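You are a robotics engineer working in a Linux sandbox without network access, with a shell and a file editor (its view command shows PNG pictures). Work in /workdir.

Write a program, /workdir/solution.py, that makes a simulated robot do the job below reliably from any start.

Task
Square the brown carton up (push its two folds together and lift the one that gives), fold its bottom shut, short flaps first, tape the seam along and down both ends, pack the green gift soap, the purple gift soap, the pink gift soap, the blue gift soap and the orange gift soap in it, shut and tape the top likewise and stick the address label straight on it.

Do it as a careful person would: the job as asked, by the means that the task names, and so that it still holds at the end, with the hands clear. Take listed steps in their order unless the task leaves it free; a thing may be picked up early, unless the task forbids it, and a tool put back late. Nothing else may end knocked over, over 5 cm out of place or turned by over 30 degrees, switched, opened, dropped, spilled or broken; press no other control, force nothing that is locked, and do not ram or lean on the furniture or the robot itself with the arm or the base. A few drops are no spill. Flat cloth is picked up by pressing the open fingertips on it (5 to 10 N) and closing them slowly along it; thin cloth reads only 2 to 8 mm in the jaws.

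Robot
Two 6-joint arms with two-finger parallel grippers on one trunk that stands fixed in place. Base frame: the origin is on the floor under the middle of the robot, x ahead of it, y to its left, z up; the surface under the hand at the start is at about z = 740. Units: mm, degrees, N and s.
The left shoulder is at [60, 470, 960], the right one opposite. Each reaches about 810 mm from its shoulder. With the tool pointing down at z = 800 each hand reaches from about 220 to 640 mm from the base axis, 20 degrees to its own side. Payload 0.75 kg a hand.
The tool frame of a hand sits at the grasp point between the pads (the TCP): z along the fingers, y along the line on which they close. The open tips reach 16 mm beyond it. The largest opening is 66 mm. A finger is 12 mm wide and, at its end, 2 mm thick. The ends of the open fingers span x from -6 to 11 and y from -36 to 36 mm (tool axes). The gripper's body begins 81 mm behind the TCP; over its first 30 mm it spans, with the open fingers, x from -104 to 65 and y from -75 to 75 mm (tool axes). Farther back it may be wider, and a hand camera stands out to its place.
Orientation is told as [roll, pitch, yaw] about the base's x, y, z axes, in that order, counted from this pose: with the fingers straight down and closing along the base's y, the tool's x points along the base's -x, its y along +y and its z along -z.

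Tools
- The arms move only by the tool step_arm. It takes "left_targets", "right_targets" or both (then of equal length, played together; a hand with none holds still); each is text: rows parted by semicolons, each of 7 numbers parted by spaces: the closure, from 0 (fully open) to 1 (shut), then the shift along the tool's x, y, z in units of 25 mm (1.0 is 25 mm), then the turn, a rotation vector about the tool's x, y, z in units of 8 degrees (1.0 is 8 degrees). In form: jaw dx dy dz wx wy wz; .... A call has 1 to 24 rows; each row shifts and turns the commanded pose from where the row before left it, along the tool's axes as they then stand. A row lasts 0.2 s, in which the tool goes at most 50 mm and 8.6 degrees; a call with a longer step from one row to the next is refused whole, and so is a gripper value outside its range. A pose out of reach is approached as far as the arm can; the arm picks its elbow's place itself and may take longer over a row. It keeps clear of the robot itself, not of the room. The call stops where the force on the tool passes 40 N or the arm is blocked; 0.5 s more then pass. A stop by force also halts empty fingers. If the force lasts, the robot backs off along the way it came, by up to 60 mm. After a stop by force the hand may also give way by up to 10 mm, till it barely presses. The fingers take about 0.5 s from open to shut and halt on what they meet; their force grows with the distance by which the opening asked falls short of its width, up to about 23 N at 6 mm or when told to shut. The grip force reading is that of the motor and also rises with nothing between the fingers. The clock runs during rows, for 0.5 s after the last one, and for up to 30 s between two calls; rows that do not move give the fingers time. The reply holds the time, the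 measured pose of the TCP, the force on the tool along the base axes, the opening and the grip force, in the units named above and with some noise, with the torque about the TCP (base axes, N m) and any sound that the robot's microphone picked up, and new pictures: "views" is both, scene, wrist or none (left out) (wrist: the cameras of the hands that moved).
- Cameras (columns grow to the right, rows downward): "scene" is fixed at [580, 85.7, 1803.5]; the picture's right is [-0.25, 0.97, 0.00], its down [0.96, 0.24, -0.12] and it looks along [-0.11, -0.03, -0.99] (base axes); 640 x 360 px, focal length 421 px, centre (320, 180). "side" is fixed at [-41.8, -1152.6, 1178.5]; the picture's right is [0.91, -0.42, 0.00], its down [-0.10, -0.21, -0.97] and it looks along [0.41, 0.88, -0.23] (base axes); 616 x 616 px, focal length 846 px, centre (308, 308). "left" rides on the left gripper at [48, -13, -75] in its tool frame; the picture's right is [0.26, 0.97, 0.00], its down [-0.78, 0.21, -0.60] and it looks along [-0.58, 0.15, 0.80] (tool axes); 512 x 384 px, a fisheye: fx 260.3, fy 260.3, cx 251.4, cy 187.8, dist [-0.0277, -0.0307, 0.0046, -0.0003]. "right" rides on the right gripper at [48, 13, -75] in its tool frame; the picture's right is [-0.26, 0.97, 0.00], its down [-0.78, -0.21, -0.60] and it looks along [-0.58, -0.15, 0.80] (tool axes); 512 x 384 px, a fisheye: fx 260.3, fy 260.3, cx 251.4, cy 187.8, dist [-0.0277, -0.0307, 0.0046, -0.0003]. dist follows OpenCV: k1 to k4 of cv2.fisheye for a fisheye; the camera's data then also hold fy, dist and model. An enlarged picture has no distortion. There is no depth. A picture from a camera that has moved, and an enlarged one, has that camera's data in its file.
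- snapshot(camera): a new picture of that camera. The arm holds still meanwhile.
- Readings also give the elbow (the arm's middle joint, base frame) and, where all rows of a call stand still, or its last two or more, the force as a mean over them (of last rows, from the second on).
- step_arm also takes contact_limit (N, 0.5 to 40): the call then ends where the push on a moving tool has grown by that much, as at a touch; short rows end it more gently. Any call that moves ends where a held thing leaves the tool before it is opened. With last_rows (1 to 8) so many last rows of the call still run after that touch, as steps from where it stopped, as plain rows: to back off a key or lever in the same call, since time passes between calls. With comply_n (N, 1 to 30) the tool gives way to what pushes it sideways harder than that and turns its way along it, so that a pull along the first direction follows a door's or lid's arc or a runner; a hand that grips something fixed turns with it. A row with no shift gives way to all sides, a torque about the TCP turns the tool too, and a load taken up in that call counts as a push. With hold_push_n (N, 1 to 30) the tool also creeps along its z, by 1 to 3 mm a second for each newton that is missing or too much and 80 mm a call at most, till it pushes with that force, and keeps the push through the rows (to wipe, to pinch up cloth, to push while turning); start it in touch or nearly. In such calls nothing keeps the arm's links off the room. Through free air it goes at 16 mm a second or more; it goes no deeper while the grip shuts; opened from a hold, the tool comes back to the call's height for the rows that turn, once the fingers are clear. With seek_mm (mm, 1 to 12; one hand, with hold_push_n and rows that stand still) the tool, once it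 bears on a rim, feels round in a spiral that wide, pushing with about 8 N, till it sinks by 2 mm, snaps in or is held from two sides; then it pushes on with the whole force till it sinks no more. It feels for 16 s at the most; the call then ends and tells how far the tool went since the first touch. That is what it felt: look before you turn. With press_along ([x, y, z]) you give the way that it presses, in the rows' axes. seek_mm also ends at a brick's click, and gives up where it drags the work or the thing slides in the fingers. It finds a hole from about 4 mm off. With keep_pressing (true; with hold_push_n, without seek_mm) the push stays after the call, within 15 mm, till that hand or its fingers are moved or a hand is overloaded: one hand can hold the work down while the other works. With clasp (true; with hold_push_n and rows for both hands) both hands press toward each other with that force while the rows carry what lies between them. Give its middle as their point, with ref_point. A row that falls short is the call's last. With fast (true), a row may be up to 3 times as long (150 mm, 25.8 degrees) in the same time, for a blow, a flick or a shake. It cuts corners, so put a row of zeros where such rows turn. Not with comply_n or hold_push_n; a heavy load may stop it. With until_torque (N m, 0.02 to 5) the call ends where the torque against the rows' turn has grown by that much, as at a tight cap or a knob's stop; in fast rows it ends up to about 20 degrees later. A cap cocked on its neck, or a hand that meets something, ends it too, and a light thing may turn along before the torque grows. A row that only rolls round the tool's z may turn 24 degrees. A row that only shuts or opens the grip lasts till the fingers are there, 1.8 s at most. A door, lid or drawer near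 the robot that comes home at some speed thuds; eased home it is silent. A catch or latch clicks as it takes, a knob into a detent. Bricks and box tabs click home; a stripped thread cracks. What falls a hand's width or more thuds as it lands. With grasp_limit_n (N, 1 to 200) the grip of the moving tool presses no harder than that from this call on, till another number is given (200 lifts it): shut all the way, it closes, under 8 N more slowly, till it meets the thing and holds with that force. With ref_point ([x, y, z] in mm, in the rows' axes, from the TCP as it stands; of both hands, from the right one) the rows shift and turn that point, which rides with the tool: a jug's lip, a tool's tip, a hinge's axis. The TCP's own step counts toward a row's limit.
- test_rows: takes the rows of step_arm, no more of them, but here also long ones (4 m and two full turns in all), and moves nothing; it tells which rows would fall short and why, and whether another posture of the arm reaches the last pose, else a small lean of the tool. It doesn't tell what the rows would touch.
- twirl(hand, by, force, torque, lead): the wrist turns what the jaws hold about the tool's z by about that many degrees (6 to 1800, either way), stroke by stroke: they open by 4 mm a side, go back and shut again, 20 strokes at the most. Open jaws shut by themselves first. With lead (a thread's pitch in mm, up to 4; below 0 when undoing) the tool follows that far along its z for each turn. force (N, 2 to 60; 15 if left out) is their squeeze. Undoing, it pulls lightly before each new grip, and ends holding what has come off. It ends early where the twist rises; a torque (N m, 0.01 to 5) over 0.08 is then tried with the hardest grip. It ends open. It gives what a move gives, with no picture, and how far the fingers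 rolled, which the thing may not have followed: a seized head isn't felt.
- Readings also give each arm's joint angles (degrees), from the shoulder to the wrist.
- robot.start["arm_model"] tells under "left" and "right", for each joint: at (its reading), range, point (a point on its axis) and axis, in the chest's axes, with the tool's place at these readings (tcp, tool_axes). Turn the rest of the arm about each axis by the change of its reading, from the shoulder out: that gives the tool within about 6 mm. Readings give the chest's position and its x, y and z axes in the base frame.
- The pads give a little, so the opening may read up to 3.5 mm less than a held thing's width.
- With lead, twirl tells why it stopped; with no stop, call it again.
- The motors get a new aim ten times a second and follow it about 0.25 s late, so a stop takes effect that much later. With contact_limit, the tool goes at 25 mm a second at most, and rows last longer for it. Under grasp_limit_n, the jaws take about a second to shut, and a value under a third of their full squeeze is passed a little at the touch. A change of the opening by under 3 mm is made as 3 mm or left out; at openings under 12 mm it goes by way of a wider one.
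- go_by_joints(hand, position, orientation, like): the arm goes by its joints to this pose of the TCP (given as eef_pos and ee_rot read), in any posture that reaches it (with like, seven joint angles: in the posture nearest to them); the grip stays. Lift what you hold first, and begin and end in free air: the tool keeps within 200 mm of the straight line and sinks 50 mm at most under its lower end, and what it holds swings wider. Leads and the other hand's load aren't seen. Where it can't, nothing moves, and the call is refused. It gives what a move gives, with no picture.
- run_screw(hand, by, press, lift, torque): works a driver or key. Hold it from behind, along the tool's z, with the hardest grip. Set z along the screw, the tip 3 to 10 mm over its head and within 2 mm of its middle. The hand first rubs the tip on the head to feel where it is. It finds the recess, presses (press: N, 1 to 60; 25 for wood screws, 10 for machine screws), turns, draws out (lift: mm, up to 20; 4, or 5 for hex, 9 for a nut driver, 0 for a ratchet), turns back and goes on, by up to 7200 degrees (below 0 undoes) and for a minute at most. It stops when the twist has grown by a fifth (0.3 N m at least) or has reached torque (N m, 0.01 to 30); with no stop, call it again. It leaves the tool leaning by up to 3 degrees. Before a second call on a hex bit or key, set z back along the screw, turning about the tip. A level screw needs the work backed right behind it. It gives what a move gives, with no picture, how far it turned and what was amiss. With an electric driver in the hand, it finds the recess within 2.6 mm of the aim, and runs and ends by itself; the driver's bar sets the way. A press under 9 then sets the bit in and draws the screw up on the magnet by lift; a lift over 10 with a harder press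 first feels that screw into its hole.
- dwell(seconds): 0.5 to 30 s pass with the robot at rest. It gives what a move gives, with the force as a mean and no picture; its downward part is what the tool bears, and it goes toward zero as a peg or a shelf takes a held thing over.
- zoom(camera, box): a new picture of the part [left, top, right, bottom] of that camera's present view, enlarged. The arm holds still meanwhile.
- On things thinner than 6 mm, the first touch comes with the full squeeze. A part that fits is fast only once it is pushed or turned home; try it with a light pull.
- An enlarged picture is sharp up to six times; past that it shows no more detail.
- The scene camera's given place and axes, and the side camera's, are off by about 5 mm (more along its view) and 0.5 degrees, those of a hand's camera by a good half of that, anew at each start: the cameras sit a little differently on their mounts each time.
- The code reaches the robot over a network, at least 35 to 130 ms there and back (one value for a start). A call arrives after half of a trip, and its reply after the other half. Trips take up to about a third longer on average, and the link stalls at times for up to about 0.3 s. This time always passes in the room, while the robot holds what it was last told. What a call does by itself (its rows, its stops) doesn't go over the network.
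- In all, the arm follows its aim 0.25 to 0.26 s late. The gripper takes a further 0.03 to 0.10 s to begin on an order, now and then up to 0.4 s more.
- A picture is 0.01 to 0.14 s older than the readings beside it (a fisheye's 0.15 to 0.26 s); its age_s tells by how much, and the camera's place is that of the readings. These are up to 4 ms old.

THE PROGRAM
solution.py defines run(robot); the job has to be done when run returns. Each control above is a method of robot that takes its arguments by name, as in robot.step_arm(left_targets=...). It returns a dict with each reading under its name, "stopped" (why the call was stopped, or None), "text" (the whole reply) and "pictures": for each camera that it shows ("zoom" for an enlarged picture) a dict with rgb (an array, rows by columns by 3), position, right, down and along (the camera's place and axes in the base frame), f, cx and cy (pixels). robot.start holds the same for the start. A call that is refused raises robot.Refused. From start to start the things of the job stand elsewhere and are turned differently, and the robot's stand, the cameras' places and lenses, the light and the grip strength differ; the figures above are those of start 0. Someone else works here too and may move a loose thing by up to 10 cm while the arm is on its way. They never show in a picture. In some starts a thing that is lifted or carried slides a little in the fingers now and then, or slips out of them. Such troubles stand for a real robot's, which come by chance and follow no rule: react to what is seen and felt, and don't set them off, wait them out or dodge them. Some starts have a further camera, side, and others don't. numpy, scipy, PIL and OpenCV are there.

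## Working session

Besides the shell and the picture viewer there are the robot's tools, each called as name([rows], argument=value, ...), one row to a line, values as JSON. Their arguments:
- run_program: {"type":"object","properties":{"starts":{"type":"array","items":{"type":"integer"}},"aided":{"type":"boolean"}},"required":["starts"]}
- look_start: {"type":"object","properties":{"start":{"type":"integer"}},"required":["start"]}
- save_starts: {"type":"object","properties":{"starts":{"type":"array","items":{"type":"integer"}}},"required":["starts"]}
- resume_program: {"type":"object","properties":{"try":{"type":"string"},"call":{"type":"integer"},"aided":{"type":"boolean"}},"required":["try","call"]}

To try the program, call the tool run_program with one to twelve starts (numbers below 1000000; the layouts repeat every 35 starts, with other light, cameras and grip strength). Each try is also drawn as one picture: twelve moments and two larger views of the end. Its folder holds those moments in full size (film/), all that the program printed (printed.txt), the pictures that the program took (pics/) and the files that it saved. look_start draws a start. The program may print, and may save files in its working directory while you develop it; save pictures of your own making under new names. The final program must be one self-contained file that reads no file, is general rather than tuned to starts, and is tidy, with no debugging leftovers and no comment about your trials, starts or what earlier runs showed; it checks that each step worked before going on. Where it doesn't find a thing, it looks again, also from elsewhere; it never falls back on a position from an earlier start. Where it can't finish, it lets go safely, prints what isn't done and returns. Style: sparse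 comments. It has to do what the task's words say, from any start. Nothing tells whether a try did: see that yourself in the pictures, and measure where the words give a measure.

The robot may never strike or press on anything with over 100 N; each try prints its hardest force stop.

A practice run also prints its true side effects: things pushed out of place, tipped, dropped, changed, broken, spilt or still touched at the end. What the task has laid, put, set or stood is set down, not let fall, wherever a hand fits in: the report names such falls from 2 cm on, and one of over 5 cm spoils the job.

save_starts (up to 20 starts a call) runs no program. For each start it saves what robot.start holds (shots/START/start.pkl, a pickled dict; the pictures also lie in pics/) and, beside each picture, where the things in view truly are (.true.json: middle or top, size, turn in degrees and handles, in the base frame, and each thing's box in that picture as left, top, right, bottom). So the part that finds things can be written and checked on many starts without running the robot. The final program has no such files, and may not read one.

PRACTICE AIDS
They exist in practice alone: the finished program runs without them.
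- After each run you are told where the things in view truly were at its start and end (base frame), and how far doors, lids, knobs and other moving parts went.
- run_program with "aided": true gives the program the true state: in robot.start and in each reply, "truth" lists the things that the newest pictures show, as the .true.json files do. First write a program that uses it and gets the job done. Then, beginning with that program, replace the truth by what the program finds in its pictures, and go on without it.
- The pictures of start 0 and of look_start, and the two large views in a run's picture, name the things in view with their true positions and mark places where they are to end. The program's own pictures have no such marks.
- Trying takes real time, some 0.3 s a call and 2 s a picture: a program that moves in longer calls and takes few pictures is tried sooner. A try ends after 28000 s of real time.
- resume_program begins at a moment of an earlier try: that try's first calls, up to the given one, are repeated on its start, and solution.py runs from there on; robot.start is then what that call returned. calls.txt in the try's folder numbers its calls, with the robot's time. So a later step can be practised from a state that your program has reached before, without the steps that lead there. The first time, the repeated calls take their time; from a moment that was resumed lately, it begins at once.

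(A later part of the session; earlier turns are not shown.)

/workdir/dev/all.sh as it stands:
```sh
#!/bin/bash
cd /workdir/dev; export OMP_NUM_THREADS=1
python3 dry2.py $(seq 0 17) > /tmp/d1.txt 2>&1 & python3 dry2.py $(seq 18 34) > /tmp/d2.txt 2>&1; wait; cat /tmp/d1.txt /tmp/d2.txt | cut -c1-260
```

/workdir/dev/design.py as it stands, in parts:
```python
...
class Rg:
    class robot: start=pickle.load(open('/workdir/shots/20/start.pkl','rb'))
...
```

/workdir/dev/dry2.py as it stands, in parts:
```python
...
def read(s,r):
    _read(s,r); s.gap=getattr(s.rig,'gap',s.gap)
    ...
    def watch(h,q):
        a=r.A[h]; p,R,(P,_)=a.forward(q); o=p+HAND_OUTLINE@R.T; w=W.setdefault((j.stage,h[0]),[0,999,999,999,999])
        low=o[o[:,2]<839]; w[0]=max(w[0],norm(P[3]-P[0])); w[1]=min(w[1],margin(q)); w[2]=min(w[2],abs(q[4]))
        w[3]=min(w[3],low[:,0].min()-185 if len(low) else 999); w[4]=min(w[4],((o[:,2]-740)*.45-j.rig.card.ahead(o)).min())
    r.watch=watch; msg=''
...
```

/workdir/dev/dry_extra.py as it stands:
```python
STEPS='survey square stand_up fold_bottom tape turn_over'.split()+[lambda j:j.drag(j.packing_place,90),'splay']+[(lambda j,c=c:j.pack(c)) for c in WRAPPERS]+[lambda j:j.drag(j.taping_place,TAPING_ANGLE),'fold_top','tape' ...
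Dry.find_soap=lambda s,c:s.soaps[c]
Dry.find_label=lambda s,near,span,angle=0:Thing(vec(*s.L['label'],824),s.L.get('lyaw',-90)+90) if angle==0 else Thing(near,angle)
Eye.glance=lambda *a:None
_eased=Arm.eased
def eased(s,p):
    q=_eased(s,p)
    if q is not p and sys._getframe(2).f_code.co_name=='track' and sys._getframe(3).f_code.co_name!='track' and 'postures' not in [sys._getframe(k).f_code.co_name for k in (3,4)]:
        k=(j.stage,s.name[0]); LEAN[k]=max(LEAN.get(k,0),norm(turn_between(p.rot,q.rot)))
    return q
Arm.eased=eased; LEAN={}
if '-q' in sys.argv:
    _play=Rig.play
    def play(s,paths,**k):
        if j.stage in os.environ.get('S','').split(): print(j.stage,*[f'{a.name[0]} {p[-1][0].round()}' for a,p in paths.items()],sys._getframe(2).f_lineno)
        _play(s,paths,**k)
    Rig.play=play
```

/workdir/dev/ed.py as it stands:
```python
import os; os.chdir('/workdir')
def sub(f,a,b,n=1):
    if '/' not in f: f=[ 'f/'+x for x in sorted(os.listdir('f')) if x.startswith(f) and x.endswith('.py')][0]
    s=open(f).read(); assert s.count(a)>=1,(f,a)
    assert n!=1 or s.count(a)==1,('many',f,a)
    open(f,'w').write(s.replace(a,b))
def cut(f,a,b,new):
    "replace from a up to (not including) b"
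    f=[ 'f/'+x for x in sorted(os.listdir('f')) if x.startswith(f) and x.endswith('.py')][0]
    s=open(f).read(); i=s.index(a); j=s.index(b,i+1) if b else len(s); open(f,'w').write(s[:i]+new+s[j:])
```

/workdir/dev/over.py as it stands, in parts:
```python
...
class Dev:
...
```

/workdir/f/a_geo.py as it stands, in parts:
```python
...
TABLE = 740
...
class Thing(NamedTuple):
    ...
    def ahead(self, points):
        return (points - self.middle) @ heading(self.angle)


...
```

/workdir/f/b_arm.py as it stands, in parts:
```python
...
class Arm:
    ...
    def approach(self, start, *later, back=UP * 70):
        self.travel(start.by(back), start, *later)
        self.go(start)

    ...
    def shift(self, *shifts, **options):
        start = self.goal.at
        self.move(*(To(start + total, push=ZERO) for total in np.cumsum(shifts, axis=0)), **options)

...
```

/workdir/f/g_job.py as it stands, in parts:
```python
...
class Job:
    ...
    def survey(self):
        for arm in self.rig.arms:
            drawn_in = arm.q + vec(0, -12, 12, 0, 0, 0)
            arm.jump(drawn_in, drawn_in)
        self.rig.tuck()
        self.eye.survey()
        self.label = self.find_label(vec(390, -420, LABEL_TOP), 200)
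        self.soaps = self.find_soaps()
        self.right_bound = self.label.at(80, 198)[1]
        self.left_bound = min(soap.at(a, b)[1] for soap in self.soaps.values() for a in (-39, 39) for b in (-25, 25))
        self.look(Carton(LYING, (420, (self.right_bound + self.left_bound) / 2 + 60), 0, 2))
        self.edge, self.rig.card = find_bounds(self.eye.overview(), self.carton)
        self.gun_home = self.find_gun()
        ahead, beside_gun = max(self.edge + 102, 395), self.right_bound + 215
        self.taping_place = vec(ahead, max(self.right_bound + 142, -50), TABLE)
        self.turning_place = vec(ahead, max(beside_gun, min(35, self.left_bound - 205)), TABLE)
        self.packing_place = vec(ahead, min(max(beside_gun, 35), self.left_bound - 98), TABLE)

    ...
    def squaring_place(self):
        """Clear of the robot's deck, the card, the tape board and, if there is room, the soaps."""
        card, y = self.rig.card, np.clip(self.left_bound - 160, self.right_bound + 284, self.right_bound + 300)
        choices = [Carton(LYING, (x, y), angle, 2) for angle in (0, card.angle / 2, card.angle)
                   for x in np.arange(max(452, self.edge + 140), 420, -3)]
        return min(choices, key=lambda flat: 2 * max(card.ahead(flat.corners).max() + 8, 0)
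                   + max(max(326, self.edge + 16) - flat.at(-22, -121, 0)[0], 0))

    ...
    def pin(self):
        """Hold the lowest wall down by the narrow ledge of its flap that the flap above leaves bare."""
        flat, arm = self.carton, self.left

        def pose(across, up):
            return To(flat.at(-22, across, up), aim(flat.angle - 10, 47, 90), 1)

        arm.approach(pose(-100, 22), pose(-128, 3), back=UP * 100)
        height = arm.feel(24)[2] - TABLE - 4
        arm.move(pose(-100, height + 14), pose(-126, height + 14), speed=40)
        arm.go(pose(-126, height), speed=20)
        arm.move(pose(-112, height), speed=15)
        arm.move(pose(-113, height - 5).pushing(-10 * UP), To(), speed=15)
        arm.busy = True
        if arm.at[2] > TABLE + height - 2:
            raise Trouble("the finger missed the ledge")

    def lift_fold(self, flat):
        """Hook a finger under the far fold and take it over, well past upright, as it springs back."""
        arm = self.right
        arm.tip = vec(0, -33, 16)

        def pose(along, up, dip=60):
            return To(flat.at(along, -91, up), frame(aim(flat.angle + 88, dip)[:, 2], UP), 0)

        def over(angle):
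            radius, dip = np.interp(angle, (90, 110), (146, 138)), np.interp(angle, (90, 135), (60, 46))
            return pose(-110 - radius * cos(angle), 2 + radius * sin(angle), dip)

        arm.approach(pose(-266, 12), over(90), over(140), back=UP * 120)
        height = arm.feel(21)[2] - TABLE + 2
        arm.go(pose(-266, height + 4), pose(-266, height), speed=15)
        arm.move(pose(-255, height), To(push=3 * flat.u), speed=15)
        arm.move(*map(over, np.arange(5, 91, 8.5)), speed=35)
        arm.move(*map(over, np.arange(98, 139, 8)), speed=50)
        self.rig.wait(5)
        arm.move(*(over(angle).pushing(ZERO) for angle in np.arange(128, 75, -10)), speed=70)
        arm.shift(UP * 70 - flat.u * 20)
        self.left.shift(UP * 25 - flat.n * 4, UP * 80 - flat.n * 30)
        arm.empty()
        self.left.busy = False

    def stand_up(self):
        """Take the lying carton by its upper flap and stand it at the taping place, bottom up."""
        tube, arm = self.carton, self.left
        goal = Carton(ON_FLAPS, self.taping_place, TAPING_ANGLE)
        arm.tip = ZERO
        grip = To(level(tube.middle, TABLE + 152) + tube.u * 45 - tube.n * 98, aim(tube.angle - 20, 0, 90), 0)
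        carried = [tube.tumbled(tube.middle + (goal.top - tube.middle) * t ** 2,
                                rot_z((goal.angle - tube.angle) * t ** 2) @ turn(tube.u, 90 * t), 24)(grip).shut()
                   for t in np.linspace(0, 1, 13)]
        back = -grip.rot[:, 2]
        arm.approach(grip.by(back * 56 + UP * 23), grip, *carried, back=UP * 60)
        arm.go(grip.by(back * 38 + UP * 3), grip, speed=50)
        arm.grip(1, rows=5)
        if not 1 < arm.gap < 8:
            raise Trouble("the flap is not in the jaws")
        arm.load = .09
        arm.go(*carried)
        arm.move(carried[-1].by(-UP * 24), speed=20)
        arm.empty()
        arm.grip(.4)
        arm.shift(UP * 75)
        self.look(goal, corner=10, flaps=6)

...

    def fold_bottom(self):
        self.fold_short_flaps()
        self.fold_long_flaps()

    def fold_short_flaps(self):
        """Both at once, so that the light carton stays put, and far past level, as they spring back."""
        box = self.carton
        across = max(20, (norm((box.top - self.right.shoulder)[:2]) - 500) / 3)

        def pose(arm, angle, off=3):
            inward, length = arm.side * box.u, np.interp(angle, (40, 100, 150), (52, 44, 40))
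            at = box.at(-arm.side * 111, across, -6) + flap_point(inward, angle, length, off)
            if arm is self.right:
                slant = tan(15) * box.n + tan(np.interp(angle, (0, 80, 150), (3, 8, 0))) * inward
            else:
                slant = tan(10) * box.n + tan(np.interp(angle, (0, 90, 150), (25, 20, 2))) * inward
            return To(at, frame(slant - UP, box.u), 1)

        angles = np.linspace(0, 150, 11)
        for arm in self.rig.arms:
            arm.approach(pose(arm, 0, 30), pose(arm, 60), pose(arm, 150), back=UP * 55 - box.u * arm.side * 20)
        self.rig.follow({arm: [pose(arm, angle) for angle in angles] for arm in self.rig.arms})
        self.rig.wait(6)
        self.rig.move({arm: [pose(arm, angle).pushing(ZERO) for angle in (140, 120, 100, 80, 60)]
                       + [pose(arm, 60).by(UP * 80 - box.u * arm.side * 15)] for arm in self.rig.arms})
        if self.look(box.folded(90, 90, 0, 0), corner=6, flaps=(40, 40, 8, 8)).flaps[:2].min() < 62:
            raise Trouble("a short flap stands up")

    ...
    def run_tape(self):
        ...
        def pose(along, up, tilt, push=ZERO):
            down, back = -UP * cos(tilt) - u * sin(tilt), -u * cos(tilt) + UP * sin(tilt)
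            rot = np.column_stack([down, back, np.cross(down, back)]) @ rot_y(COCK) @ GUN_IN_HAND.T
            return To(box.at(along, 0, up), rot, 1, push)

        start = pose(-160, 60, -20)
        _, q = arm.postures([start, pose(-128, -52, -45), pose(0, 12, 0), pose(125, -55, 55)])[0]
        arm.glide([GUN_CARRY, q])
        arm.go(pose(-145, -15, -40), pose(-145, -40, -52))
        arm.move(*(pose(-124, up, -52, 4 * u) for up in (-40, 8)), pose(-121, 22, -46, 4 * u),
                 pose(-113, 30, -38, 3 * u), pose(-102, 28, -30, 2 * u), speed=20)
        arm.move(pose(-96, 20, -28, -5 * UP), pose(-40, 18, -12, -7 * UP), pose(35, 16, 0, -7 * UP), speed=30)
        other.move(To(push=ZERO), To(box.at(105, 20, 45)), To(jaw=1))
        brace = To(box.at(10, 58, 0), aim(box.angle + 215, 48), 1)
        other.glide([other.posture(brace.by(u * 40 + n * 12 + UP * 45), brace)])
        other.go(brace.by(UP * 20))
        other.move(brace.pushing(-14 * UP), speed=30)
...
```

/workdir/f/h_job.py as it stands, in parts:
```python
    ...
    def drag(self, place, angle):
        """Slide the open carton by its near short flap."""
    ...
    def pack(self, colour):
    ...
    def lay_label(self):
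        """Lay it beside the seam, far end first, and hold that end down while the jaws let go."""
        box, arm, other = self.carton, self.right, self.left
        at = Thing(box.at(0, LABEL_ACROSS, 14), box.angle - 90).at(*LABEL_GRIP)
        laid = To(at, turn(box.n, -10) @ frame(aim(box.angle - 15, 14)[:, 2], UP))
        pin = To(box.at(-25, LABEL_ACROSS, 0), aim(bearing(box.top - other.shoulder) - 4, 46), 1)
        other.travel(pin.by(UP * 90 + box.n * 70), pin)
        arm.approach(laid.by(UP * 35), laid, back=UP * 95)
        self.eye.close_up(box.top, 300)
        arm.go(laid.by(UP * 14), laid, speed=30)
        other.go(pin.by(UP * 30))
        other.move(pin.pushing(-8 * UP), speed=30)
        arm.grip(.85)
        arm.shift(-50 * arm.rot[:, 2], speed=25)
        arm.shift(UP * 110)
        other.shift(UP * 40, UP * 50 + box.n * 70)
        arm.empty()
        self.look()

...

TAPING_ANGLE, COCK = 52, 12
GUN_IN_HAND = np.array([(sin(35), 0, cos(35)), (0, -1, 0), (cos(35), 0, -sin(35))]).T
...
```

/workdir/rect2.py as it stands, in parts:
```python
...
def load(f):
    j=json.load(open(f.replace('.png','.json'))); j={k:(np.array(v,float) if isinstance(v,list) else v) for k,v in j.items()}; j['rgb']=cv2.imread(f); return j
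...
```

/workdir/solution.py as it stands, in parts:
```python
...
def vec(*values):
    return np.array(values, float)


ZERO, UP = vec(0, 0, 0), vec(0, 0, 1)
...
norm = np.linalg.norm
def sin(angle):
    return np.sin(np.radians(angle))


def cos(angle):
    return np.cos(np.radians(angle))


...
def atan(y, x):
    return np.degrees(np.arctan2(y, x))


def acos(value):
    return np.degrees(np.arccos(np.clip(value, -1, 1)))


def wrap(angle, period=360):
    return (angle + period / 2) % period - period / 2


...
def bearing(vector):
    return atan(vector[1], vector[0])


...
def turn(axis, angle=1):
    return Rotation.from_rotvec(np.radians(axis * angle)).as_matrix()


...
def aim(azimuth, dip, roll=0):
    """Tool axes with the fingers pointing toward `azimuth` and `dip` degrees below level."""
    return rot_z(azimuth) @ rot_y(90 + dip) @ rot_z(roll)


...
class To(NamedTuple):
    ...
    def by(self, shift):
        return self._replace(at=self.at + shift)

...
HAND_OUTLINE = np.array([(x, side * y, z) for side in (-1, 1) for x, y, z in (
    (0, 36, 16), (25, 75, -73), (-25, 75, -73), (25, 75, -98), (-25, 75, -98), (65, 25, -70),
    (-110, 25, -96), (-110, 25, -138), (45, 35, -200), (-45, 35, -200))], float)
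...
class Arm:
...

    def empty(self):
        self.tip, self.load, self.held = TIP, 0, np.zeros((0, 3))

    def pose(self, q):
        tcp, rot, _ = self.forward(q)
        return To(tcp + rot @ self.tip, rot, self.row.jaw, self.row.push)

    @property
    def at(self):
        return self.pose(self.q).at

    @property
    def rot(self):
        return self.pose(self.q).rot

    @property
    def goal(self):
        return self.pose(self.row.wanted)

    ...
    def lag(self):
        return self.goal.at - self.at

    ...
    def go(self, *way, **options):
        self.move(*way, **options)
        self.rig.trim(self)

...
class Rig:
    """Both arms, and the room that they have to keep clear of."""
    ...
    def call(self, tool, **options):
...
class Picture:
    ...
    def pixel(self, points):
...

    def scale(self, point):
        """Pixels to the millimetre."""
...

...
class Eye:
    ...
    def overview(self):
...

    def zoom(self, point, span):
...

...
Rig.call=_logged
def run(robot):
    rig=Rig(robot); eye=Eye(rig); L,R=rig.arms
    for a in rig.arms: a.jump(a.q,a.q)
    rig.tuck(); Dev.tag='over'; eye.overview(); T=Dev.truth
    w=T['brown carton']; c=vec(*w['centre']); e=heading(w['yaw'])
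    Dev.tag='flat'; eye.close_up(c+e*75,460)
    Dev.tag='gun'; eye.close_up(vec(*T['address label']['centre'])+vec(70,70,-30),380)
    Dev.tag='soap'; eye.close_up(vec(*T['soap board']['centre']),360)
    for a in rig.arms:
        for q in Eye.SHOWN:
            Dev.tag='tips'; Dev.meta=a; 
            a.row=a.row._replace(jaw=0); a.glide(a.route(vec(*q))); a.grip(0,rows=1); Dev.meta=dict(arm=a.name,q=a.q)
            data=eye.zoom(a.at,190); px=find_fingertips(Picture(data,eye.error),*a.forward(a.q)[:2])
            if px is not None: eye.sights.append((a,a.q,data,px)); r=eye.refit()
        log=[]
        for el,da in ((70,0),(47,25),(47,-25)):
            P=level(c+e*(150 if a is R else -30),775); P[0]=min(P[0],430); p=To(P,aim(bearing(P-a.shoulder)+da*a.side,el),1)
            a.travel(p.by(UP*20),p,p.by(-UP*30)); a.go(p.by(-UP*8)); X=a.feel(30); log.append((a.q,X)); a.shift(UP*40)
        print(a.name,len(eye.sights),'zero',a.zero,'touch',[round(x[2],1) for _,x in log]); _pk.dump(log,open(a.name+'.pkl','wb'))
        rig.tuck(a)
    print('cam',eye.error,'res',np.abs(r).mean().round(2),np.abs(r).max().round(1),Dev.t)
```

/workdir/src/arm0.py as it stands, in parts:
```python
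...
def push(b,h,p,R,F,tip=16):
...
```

View /workdir/v/a.png

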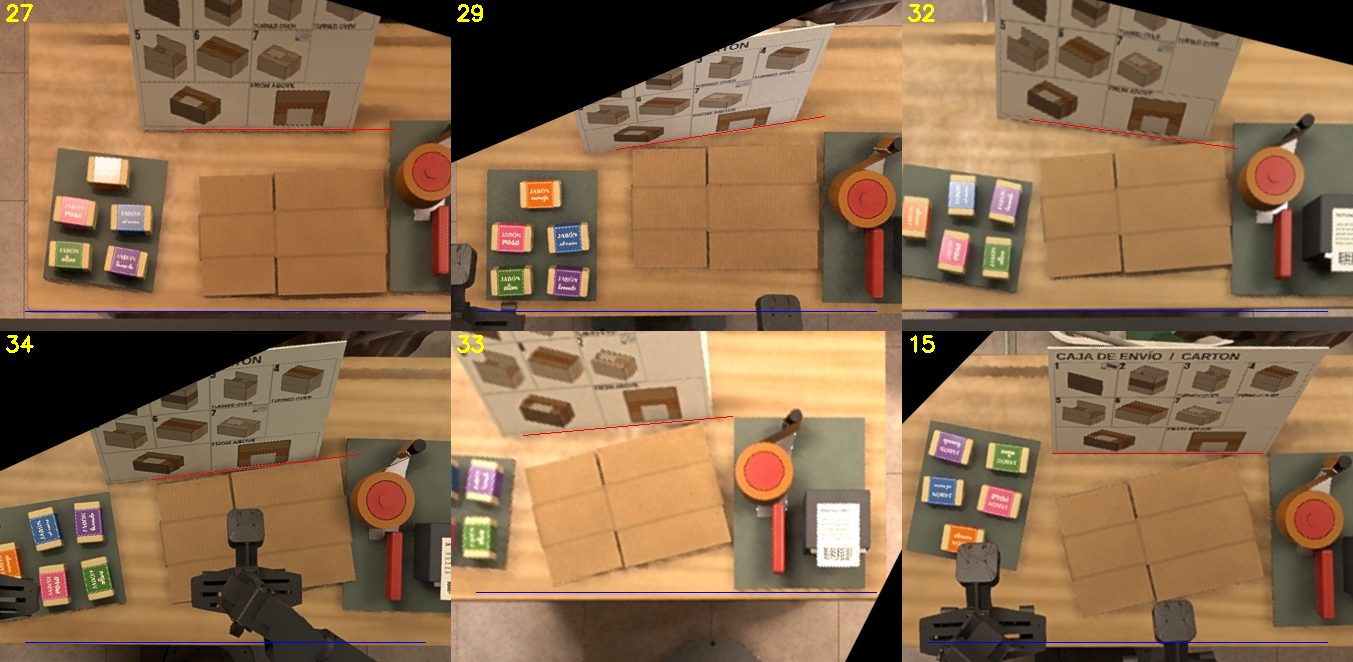

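```bash
cd /workdir/dev; python3 - <<'E'
from ed import *
sub('g','''aim(flat.angle - 10, 47, 90), 1)

        arm.approach(pose(-100, 22), pose(-128, 3), back=UP * 100)''','''aim(-33, 43, 90), 1)

        arm.tip = vec(10, 0, 16)
        arm.approach(pose(-100, 22), pose(-125, 3), back=UP * 100)''')
sub('g',"pose(-126, height + 14), speed=40)\n        arm.go(pose(-126, height), speed=20)","pose(-125, height + 14), speed=40)\n        arm.go(pose(-125, height), speed=20)")
sub('g',"card.ahead(flat.corners).max() + 8, 0)","card.ahead(flat.corners).max() + 6, 0)")
sub('g','''        arm.empty()
        self.left.busy = False
''','''        arm.empty()
        self.left.empty()
        self.left.busy = False
''')
sub('g','''        arm.approach(grip.by(back * 56 + UP * 23), grip, *carried, back=UP * 60)
        arm.go(grip.by(back * 38 + UP * 3), grip, speed=50)''','''        arm.approach(grip.by(back * 50 + UP * 26), grip, *carried, back=UP * 60)
        arm.go(grip.by(back * 28 + UP * 22), grip.by(back * 12 + UP * 4), grip, speed=50)''')
open('f/i_run.py','w').write('''

def run(robot):
    job = Job(robot)
    for name, step in job.steps():
        step()
''')
sub('g','''    @property
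    def carton(self):''','''    def steps(self):
        return [("find the things", self.survey), ("square the carton", self.square),
                ("stand it bottom up", self.stand_up), ("fold the bottom's short flaps", self.fold_short_flaps),
                ("fold the bottom's long flaps", self.fold_long_flaps), ("tape the bottom", self.tape),
                ("turn the carton over", self.turn_over), ("move it to the soaps", lambda: self.drag(self.packing_place, 90)),
                ("spread its flaps", self.splay),
                *((f"pack the {colour} soap", lambda colour=colour: self.pack(colour)) for colour in WRAPPERS),
                ("move it back", lambda: self.drag(self.taping_place, TAPING_ANGLE)), ("fold the top", self.fold_top),
                ("tape the top", self.tape), ("stick the label on", self.stick_label)]

    @property
    def carton(self):''')
cut('g','    def fold_bottom','    def fold_short_flaps','')
E
cat > dry_extra0.tmp <<'E'
E
sed -i "1s/.*/STEPS=[lambda j:[s() for n,s in j.steps()]]/" dry_extra.py; rm dry_extra0.tmp
python3 - <<'E'
s=open('/workdir/dev/dry2.py').read()
s=s.replace("o=p+HAND_OUTLINE@R.T;","o=p+(np.vstack([HAND_OUTLINE,GUNPTS]) if j.stage=='run_tape' and h=='right' else HAND_OUTLINE)@R.T;")
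s=s.replace("((o[:,2]-740)*.45-j.rig.card.ahead(o)).min())","((o[:,2]-740)*.72-j.rig.card.ahead(o)+999*(abs(o[:,1]-j.rig.card.middle[1]-30)>260)).min())")
s=s.replace("V='-v'","GUNPTS=ROLLER+np.array([(128+53*cos(a)-232.5,29+53*sin(a)+33,z) for a in range(0,360,30) for z in (-29,29)])@GUN_IN_HAND.T\nV='-v'")
open('/workdir/dev/dry2.py','w').write(s)
E
cat > log.py <<'E'

# ---- development logging
import io as _io, sys as _sys
def fresh(k,age=1): t=Dev.truth.get(k); return t if t and Dev.n-t['n']<age else None
def true_middle():
    for a,b in (('brown carton','back wall'),('left wall','right wall')):
        if fresh(a,4) and fresh(b,4):
            p,q=vec(*Dev.truth[a]['centre']),vec(*Dev.truth[b]['centre']); return (p+q)/2,p-q,a[0]
    return None,None,None
def hinges():
    K=('right wall','right bottom flap','left bottom flap','front bottom flap','back bottom flap','right top flap','left top flap','front top flap','back top flap')
    v=[f"{Dev.truth[k]['now']:.0f}" if fresh(k,4) else '?' for k in K]; return f"w{v[0]} b[{' '.join(v[1:5])}] t[{' '.join(v[5:])}]"
def say(*a): print(f'#{Dev.n}',*a)
_look=Job.look
def look(s,expected=None,**k):
    Dev.tag='look '+Dev.step; e=expected or s.carton; Dev.meta=dict(stance=e.stance,state=e.state,freedom=k,error=s.eye.error)
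    c=_look(s,expected,**k); m,d,w=true_middle(); Dev.meta=None; Dev.tag=Dev.step; err=''
    if m is not None:
        Dev.off=m-c.middle; err=f'true-est {Dev.off}'
        if abs(d[2])<20 and norm(d)>100 and c.stance!=LYING: err+=f' {wrap(bearing(d)-c.angle,90):.0f}'
    say('look',c.stance[:6],c.state.round().astype(int),'moved',(c.state-e.state)[:3].round().astype(int),err,hinges()); return c
Job.look=look
def peek(job,point,span):
    "a picture for me only"
    side=job.rig.robot_pictures.get('side')
    if side is None: return job.eye.zoom(point,span)
    p=Picture(side); h=min(span*p.scale(point)/2,308); m=np.clip(p.pixel(point),h,616-h); job.rig.call('zoom',camera='side',box=[int(v) for v in (*m-h,*m+h)])
def true_gun(arm):
    g=fresh('red tape gun')
    if not g: return None,None
    hp=vec(*g['handles'][0]); d=vec(*g['centre'])-hp; G0=arm.rot@GUN_IN_HAND
    def f(r):
        G=turn(r)@G0; return np.r_[G@vec(93.5,17.5,0)-d,2*(acos(G[2,2])-g['tilt']),.03*r]
    G=turn(least_squares(f,ZERO+.01).x)@G0
    return hp+G@vec(232.5,-33,0),G
_move=Arm.move
def move(s,*w,**k):
    _move(s,*w,**k)
    if Dev.gun and s.tip is ROLLER:
        j=Dev.job; b=j.carton; peek(j,s.at+UP*40,380); X,G=true_gun(s); f=lambda v:vec(v@b.u,v@b.n,v[2])
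        say('gun goal',f(s.goal.at-b.top).round(),'read',f(s.at-b.top).round(),*(() if X is None else ('true',f(X-Dev.off*vec(1,1,0)-b.top).round(),'tilt %.0f cock %.0f yaw %.0f'%(atan(-f(G[:,0])[0],-G[2,0]),90-acos(f(G[:,0])[1]),wrap(bearing(G[:,2])-b.angle+180)))))
Arm.move=move
_feel=Arm.feel
def feel(s,*a,**k): x=_feel(s,*a,**k); say('felt',s.name,x); return x
Arm.feel=feel
_grip=Arm.grip
def grip(s,jaw,*a,**k):
    _grip(s,jaw,*a,**k)
    if jaw==1: say('gap',s.gap,'lag',s.lag)
Arm.grip=grip
_follow=Rig.follow
def follow(s,ways,**k):
    n=Dev.n; _follow(s,ways,**k); say('followed',Dev.n-n,*[f'{a.name[0]} lag {a.lag.round()} push {a.row.push.round()}' for a in ways])
Rig.follow=follow
def traced(name):
    f=getattr(Job,name)
    def g(s,*a,**k):
        r=f(s,*a,**k); say('end',name,*[f'{x.name[0]}z{x.at[2]:.0f}' for x in s.rig.arms if x.busy]); return r
    setattr(Job,name,g)
for _n in 'pin hold_shut take_gun put_gun'.split(): traced(_n)
class _P(_pk.Pickler):
    def persistent_id(s,o):
        if o is Dev.robot: return 'robot'
        if isinstance(o,type) and globals().get(o.__name__) is o and o.__module__==Job.__module__: return o.__name__
class _U(_pk.Unpickler):
    def persistent_load(s,i): return Dev.robot if i=='robot' else globals()[i]
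Dev.step=''; Dev.gun=True; Dev.off=ZERO
def drive(robot,resume=None,last=99):
    "resume=(run folder, step index)"
    Dev.robot=robot; first=0
    if resume:
        first=resume[1]; Dev.n,Dev.off,job=_U(open(f'/workdir/runs/{resume[0]}/ck{first}.pkl','rb')).load()
        for a in job.rig.arms: a.read(robot.start)
    else:
        job=Job(robot); job.rig.robot_pictures=robot.start['pictures']
    Dev.job=job
    for i,(name,step) in list(enumerate(job.steps()))[first:last+1]:
        _P(open(f'ck{i}.pkl','wb')).dump((Dev.n,Dev.off,job)); Dev.step=Dev.tag=name; say('==',i,name,f't{Dev.t:.0f} real{_tm.time()-Dev.t0:.0f}')
        try: job.attempt(step) if hasattr(job,'attempt') else step()
        except Exception as e:
            say('FAILED',repr(e),[f'{f.name}:{f.lineno}' for f in _tb.extract_tb(e.__traceback__)[1:6]])
            try: peek(job,job.carton.middle,600); job.eye.overview(); say(hinges())
            except Exception: pass
            return
        if i==0: say('zero',job.left.zero,job.right.zero,'bounds',round(job.edge),round(job.right_bound),round(job.left_bound),job.rig.card,'n',len(job.eye.sights))
    say('DONE',f't{Dev.t:.0f} real{_tm.time()-Dev.t0:.0f}')
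E
cat > ../mk3.sh <<'E'
#!/bin/bash
# mk3.sh 'args of drive'
cd /workdir; cat f/*.py dev/over.py dev/log.py $2 > solution.py; printf "\ndef run(robot): drive(robot,$1)\n" >> solution.py; python3 -m py_compile solution.py
E
chmod +x ../mk3.sh; ./all.sh | grep -v '^[0-9]* t[0-9]*  | $' | grep -v '^[0-9]* t[0-9]* lay_label.r:deck-1 | $'; ../mk3.sh ""
```

```text
0 t904 pin.l:deck-32 lift_fold.l:deck-21 | 
1 t917 pin.l:deck-32 lift_fold.l:deck-21 run_tape.r:card-22 take_label.r:deck-6 lay_label.r:deck-1 | 
2 t885 pin.l:deck-32 lift_fold.l:deck-21 lay_label.r:deck-1 | 
3 t896 pin.l:deck-32 lift_fold.l:deck-21 run_tape.r:card2 lay_label.r:deck-1 | 
4 t879 pin.l:deck-32 lift_fold.l:deck-21 lay_label.r:deck-1 | 
5 t882 pin.l:deck-32 lift_fold.l:deck-21 | 
6 t910 pin.l:deck-32 lift_fold.l:deck-21 | 
7 t866 pin.l:deck-32 lift_fold.l:deck-21 lay_label.r:deck-1 | 
8 t879 pin.l:deck-32 lift_fold.l:deck-21 lay_label.r:deck-1 | 
9 t908 pin.l:deck-32 lift_fold.l:deck-21 | 
10 t911 pin.l:deck-32 lift_fold.l:deck-21 lay_label.r:deck-1 | 
11 t880 pin.l:deck-32 lift_fold.l:deck-21 | 
12 t909 pin.l:deck-32 lift_fold.l:deck-21 lay_label.r:deck-1 | 
13 t910 pin.l:deck-32 lift_fold.l:deck-21 lay_label.r:deck-1 | 
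14 t884 pin.l:deck-32 lift_fold.l:deck-21 | 
15 t906 pin.l:deck-32 lift_fold.l:deck-21 run_tape.r:card-28 pack.l:card-12 lay_label.r:deck-1 | 
16 t877 pin.l:deck-32 lift_fold.l:deck-21 run_tape.r:card-28 take_label.r:deck-1 lay_label.r:deck-1 | 
17 t872 pin.l:deck-32 lift_fold.l:deck-21 lay_label.r:deck-1 | 
18 t883 pin.l:deck-32 lift_fold.l:deck-21 run_tape.r:card-10 take_label.r:deck-4 lay_label.r:deck-1 | 
19 t873 pin.l:deck-32 lift_fold.l:deck-21 | 
20 t882 pin.l:deck-32 lift_fold.l:deck-21 lay_label.r:deck-1 | 
21 t903 pin.l:deck-32 lift_fold.l:deck-21 lay_label.r:deck-1 | 
22 t886 pin.l:deck-32 lift_fold.l:deck-21 | 
23 t876 pin.l:deck-32 lift_fold.l:deck-21 lay_label.r:deck-1 | 
24 t883 pin.l:deck-32 lift_fold.l:deck-21 run_tape.r:card-5 take_label.r:deck-17 lay_label.r:deck-1 | 
25 t880 pin.l:deck-32 lift_fold.l:deck-21 lay_label.r:deck-1 | 
26 t880 pin.l:deck-32 lift_fold.l:deck-21 lay_label.r:deck-1 | 
27 t912 pin.l:deck-41 lift_fold.l:deck-30 run_tape.r:card-42 lay_label.r:deck-1 | 
28 t912 .r:m3 pin.l:deck-32 lift_fold.l:deck-21 put_gun.r:m2 clasp.r:m3 take_label.r:m3 | 
29 t905 pin.l:deck-57 lift_fold.l:deck-46 run_tape.r:card-27 take_label.r:deck-13 lay_label.r:deck-1 | 
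30 t884 pin.l:deck-32 lift_fold.l:deck-21 run_tape.r:card-28 lay_label.r:deck-1 | 
31 t882 pin.l:deck-32 lift_fold.l:deck-21 pack.l:card-25 lay_label.r:deck-1 | 
32 t897 pin.l:deck-40 lift_fold.l:deck-29 run_tape.r:card-82 take_label.r:deck-12 lay_label.r:deck-1 | 
33 t876 pin.l:deck-32 lift_fold.l:deck-21 | 
34 t913 pin.l:deck-32 lift_fold.l:deck-21 lay_label.r:deck-1 | 
```

```bash
cd /workdir/dev; python3 - <<'E'
from ed import *
sub('g','''aim(-33, 43, 90), 1)

        arm.tip = vec(10, 0, 16)
''','''aim(flat.angle - 10, 47, 90), 1)

''')
sub('g','''        self.left.empty()
''','')
sub('g',"card.ahead(flat.corners).max() + 6, 0)","card.ahead(flat.corners).max() + 5, 0)")
cut('g','        ahead, beside_gun','        self.turning_place','''        ahead, beside_gun = max(self.edge + 102, 385), self.right_bound + 215
        self.taping_place = vec(ahead, max(self.right_bound + 142, -105), TABLE)
        self.taping_angle = bearing(self.taping_place - self.right.shoulder) + 2
''')
sub('g','TAPING_ANGLE','self.taping_angle',0)
sub('h','TAPING_ANGLE, COCK = 52, 12','COCK = 12')
sub('g','tube.u * 45 - tube.n * 98, aim(tube.angle - 20, 0, 90)','tube.u * 55 - tube.n * 98, aim(tube.angle - 22, 0, 90)')
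sub('g','''arm.go(pose(-145, -15, -40), pose(-145, -40, -52))''','''arm.go(pose(-145, -10, -35), pose(-138, -40, -52))''')
sub('h','arm.shift(-50 * arm.rot[:, 2], speed=25)','arm.shift(-36 * box.n, speed=25)')
s=open('dev/dry2.py').read()
s=s.replace("999*(abs(o[:,1]-j.rig.card.middle[1]-30)>260)","999*((o[:,1]<getattr(j,'right_bound',0)+5)|(o[:,1]>getattr(j,'right_bound',0)+490))")
open('dev/dry2.py','w').write(s)
E
./all.sh | grep -v '^[0-9]* t[0-9]*  | $'; ../mk3.sh ""
```

```text
1 t921 run_tape.r:card-1 take_label.r:deck-6 | 
15 t909 run_tape.r:card1 | 
16 t874 run_tape.r:card-1 take_label.r:deck-1 | 
18 t885 take_label.r:deck-4 | 
24 t884 take_label.r:deck-17 | 
27 t914 lift_fold.l:deck-3 run_tape.r:card-21 | 
28 t915 .r:m3 put_gun.r:m2 clasp.r:m3 take_label.r:m3 | 
29 t907 pin.l:deck-16 lift_fold.l:deck-20 take_label.r:deck-13 | 
31 t879 pack.l:card-25 | 
32 t898 pin.l:deck-5 lift_fold.l:deck-4 run_tape.r:card-35 take_label.r:deck-12 | 
```

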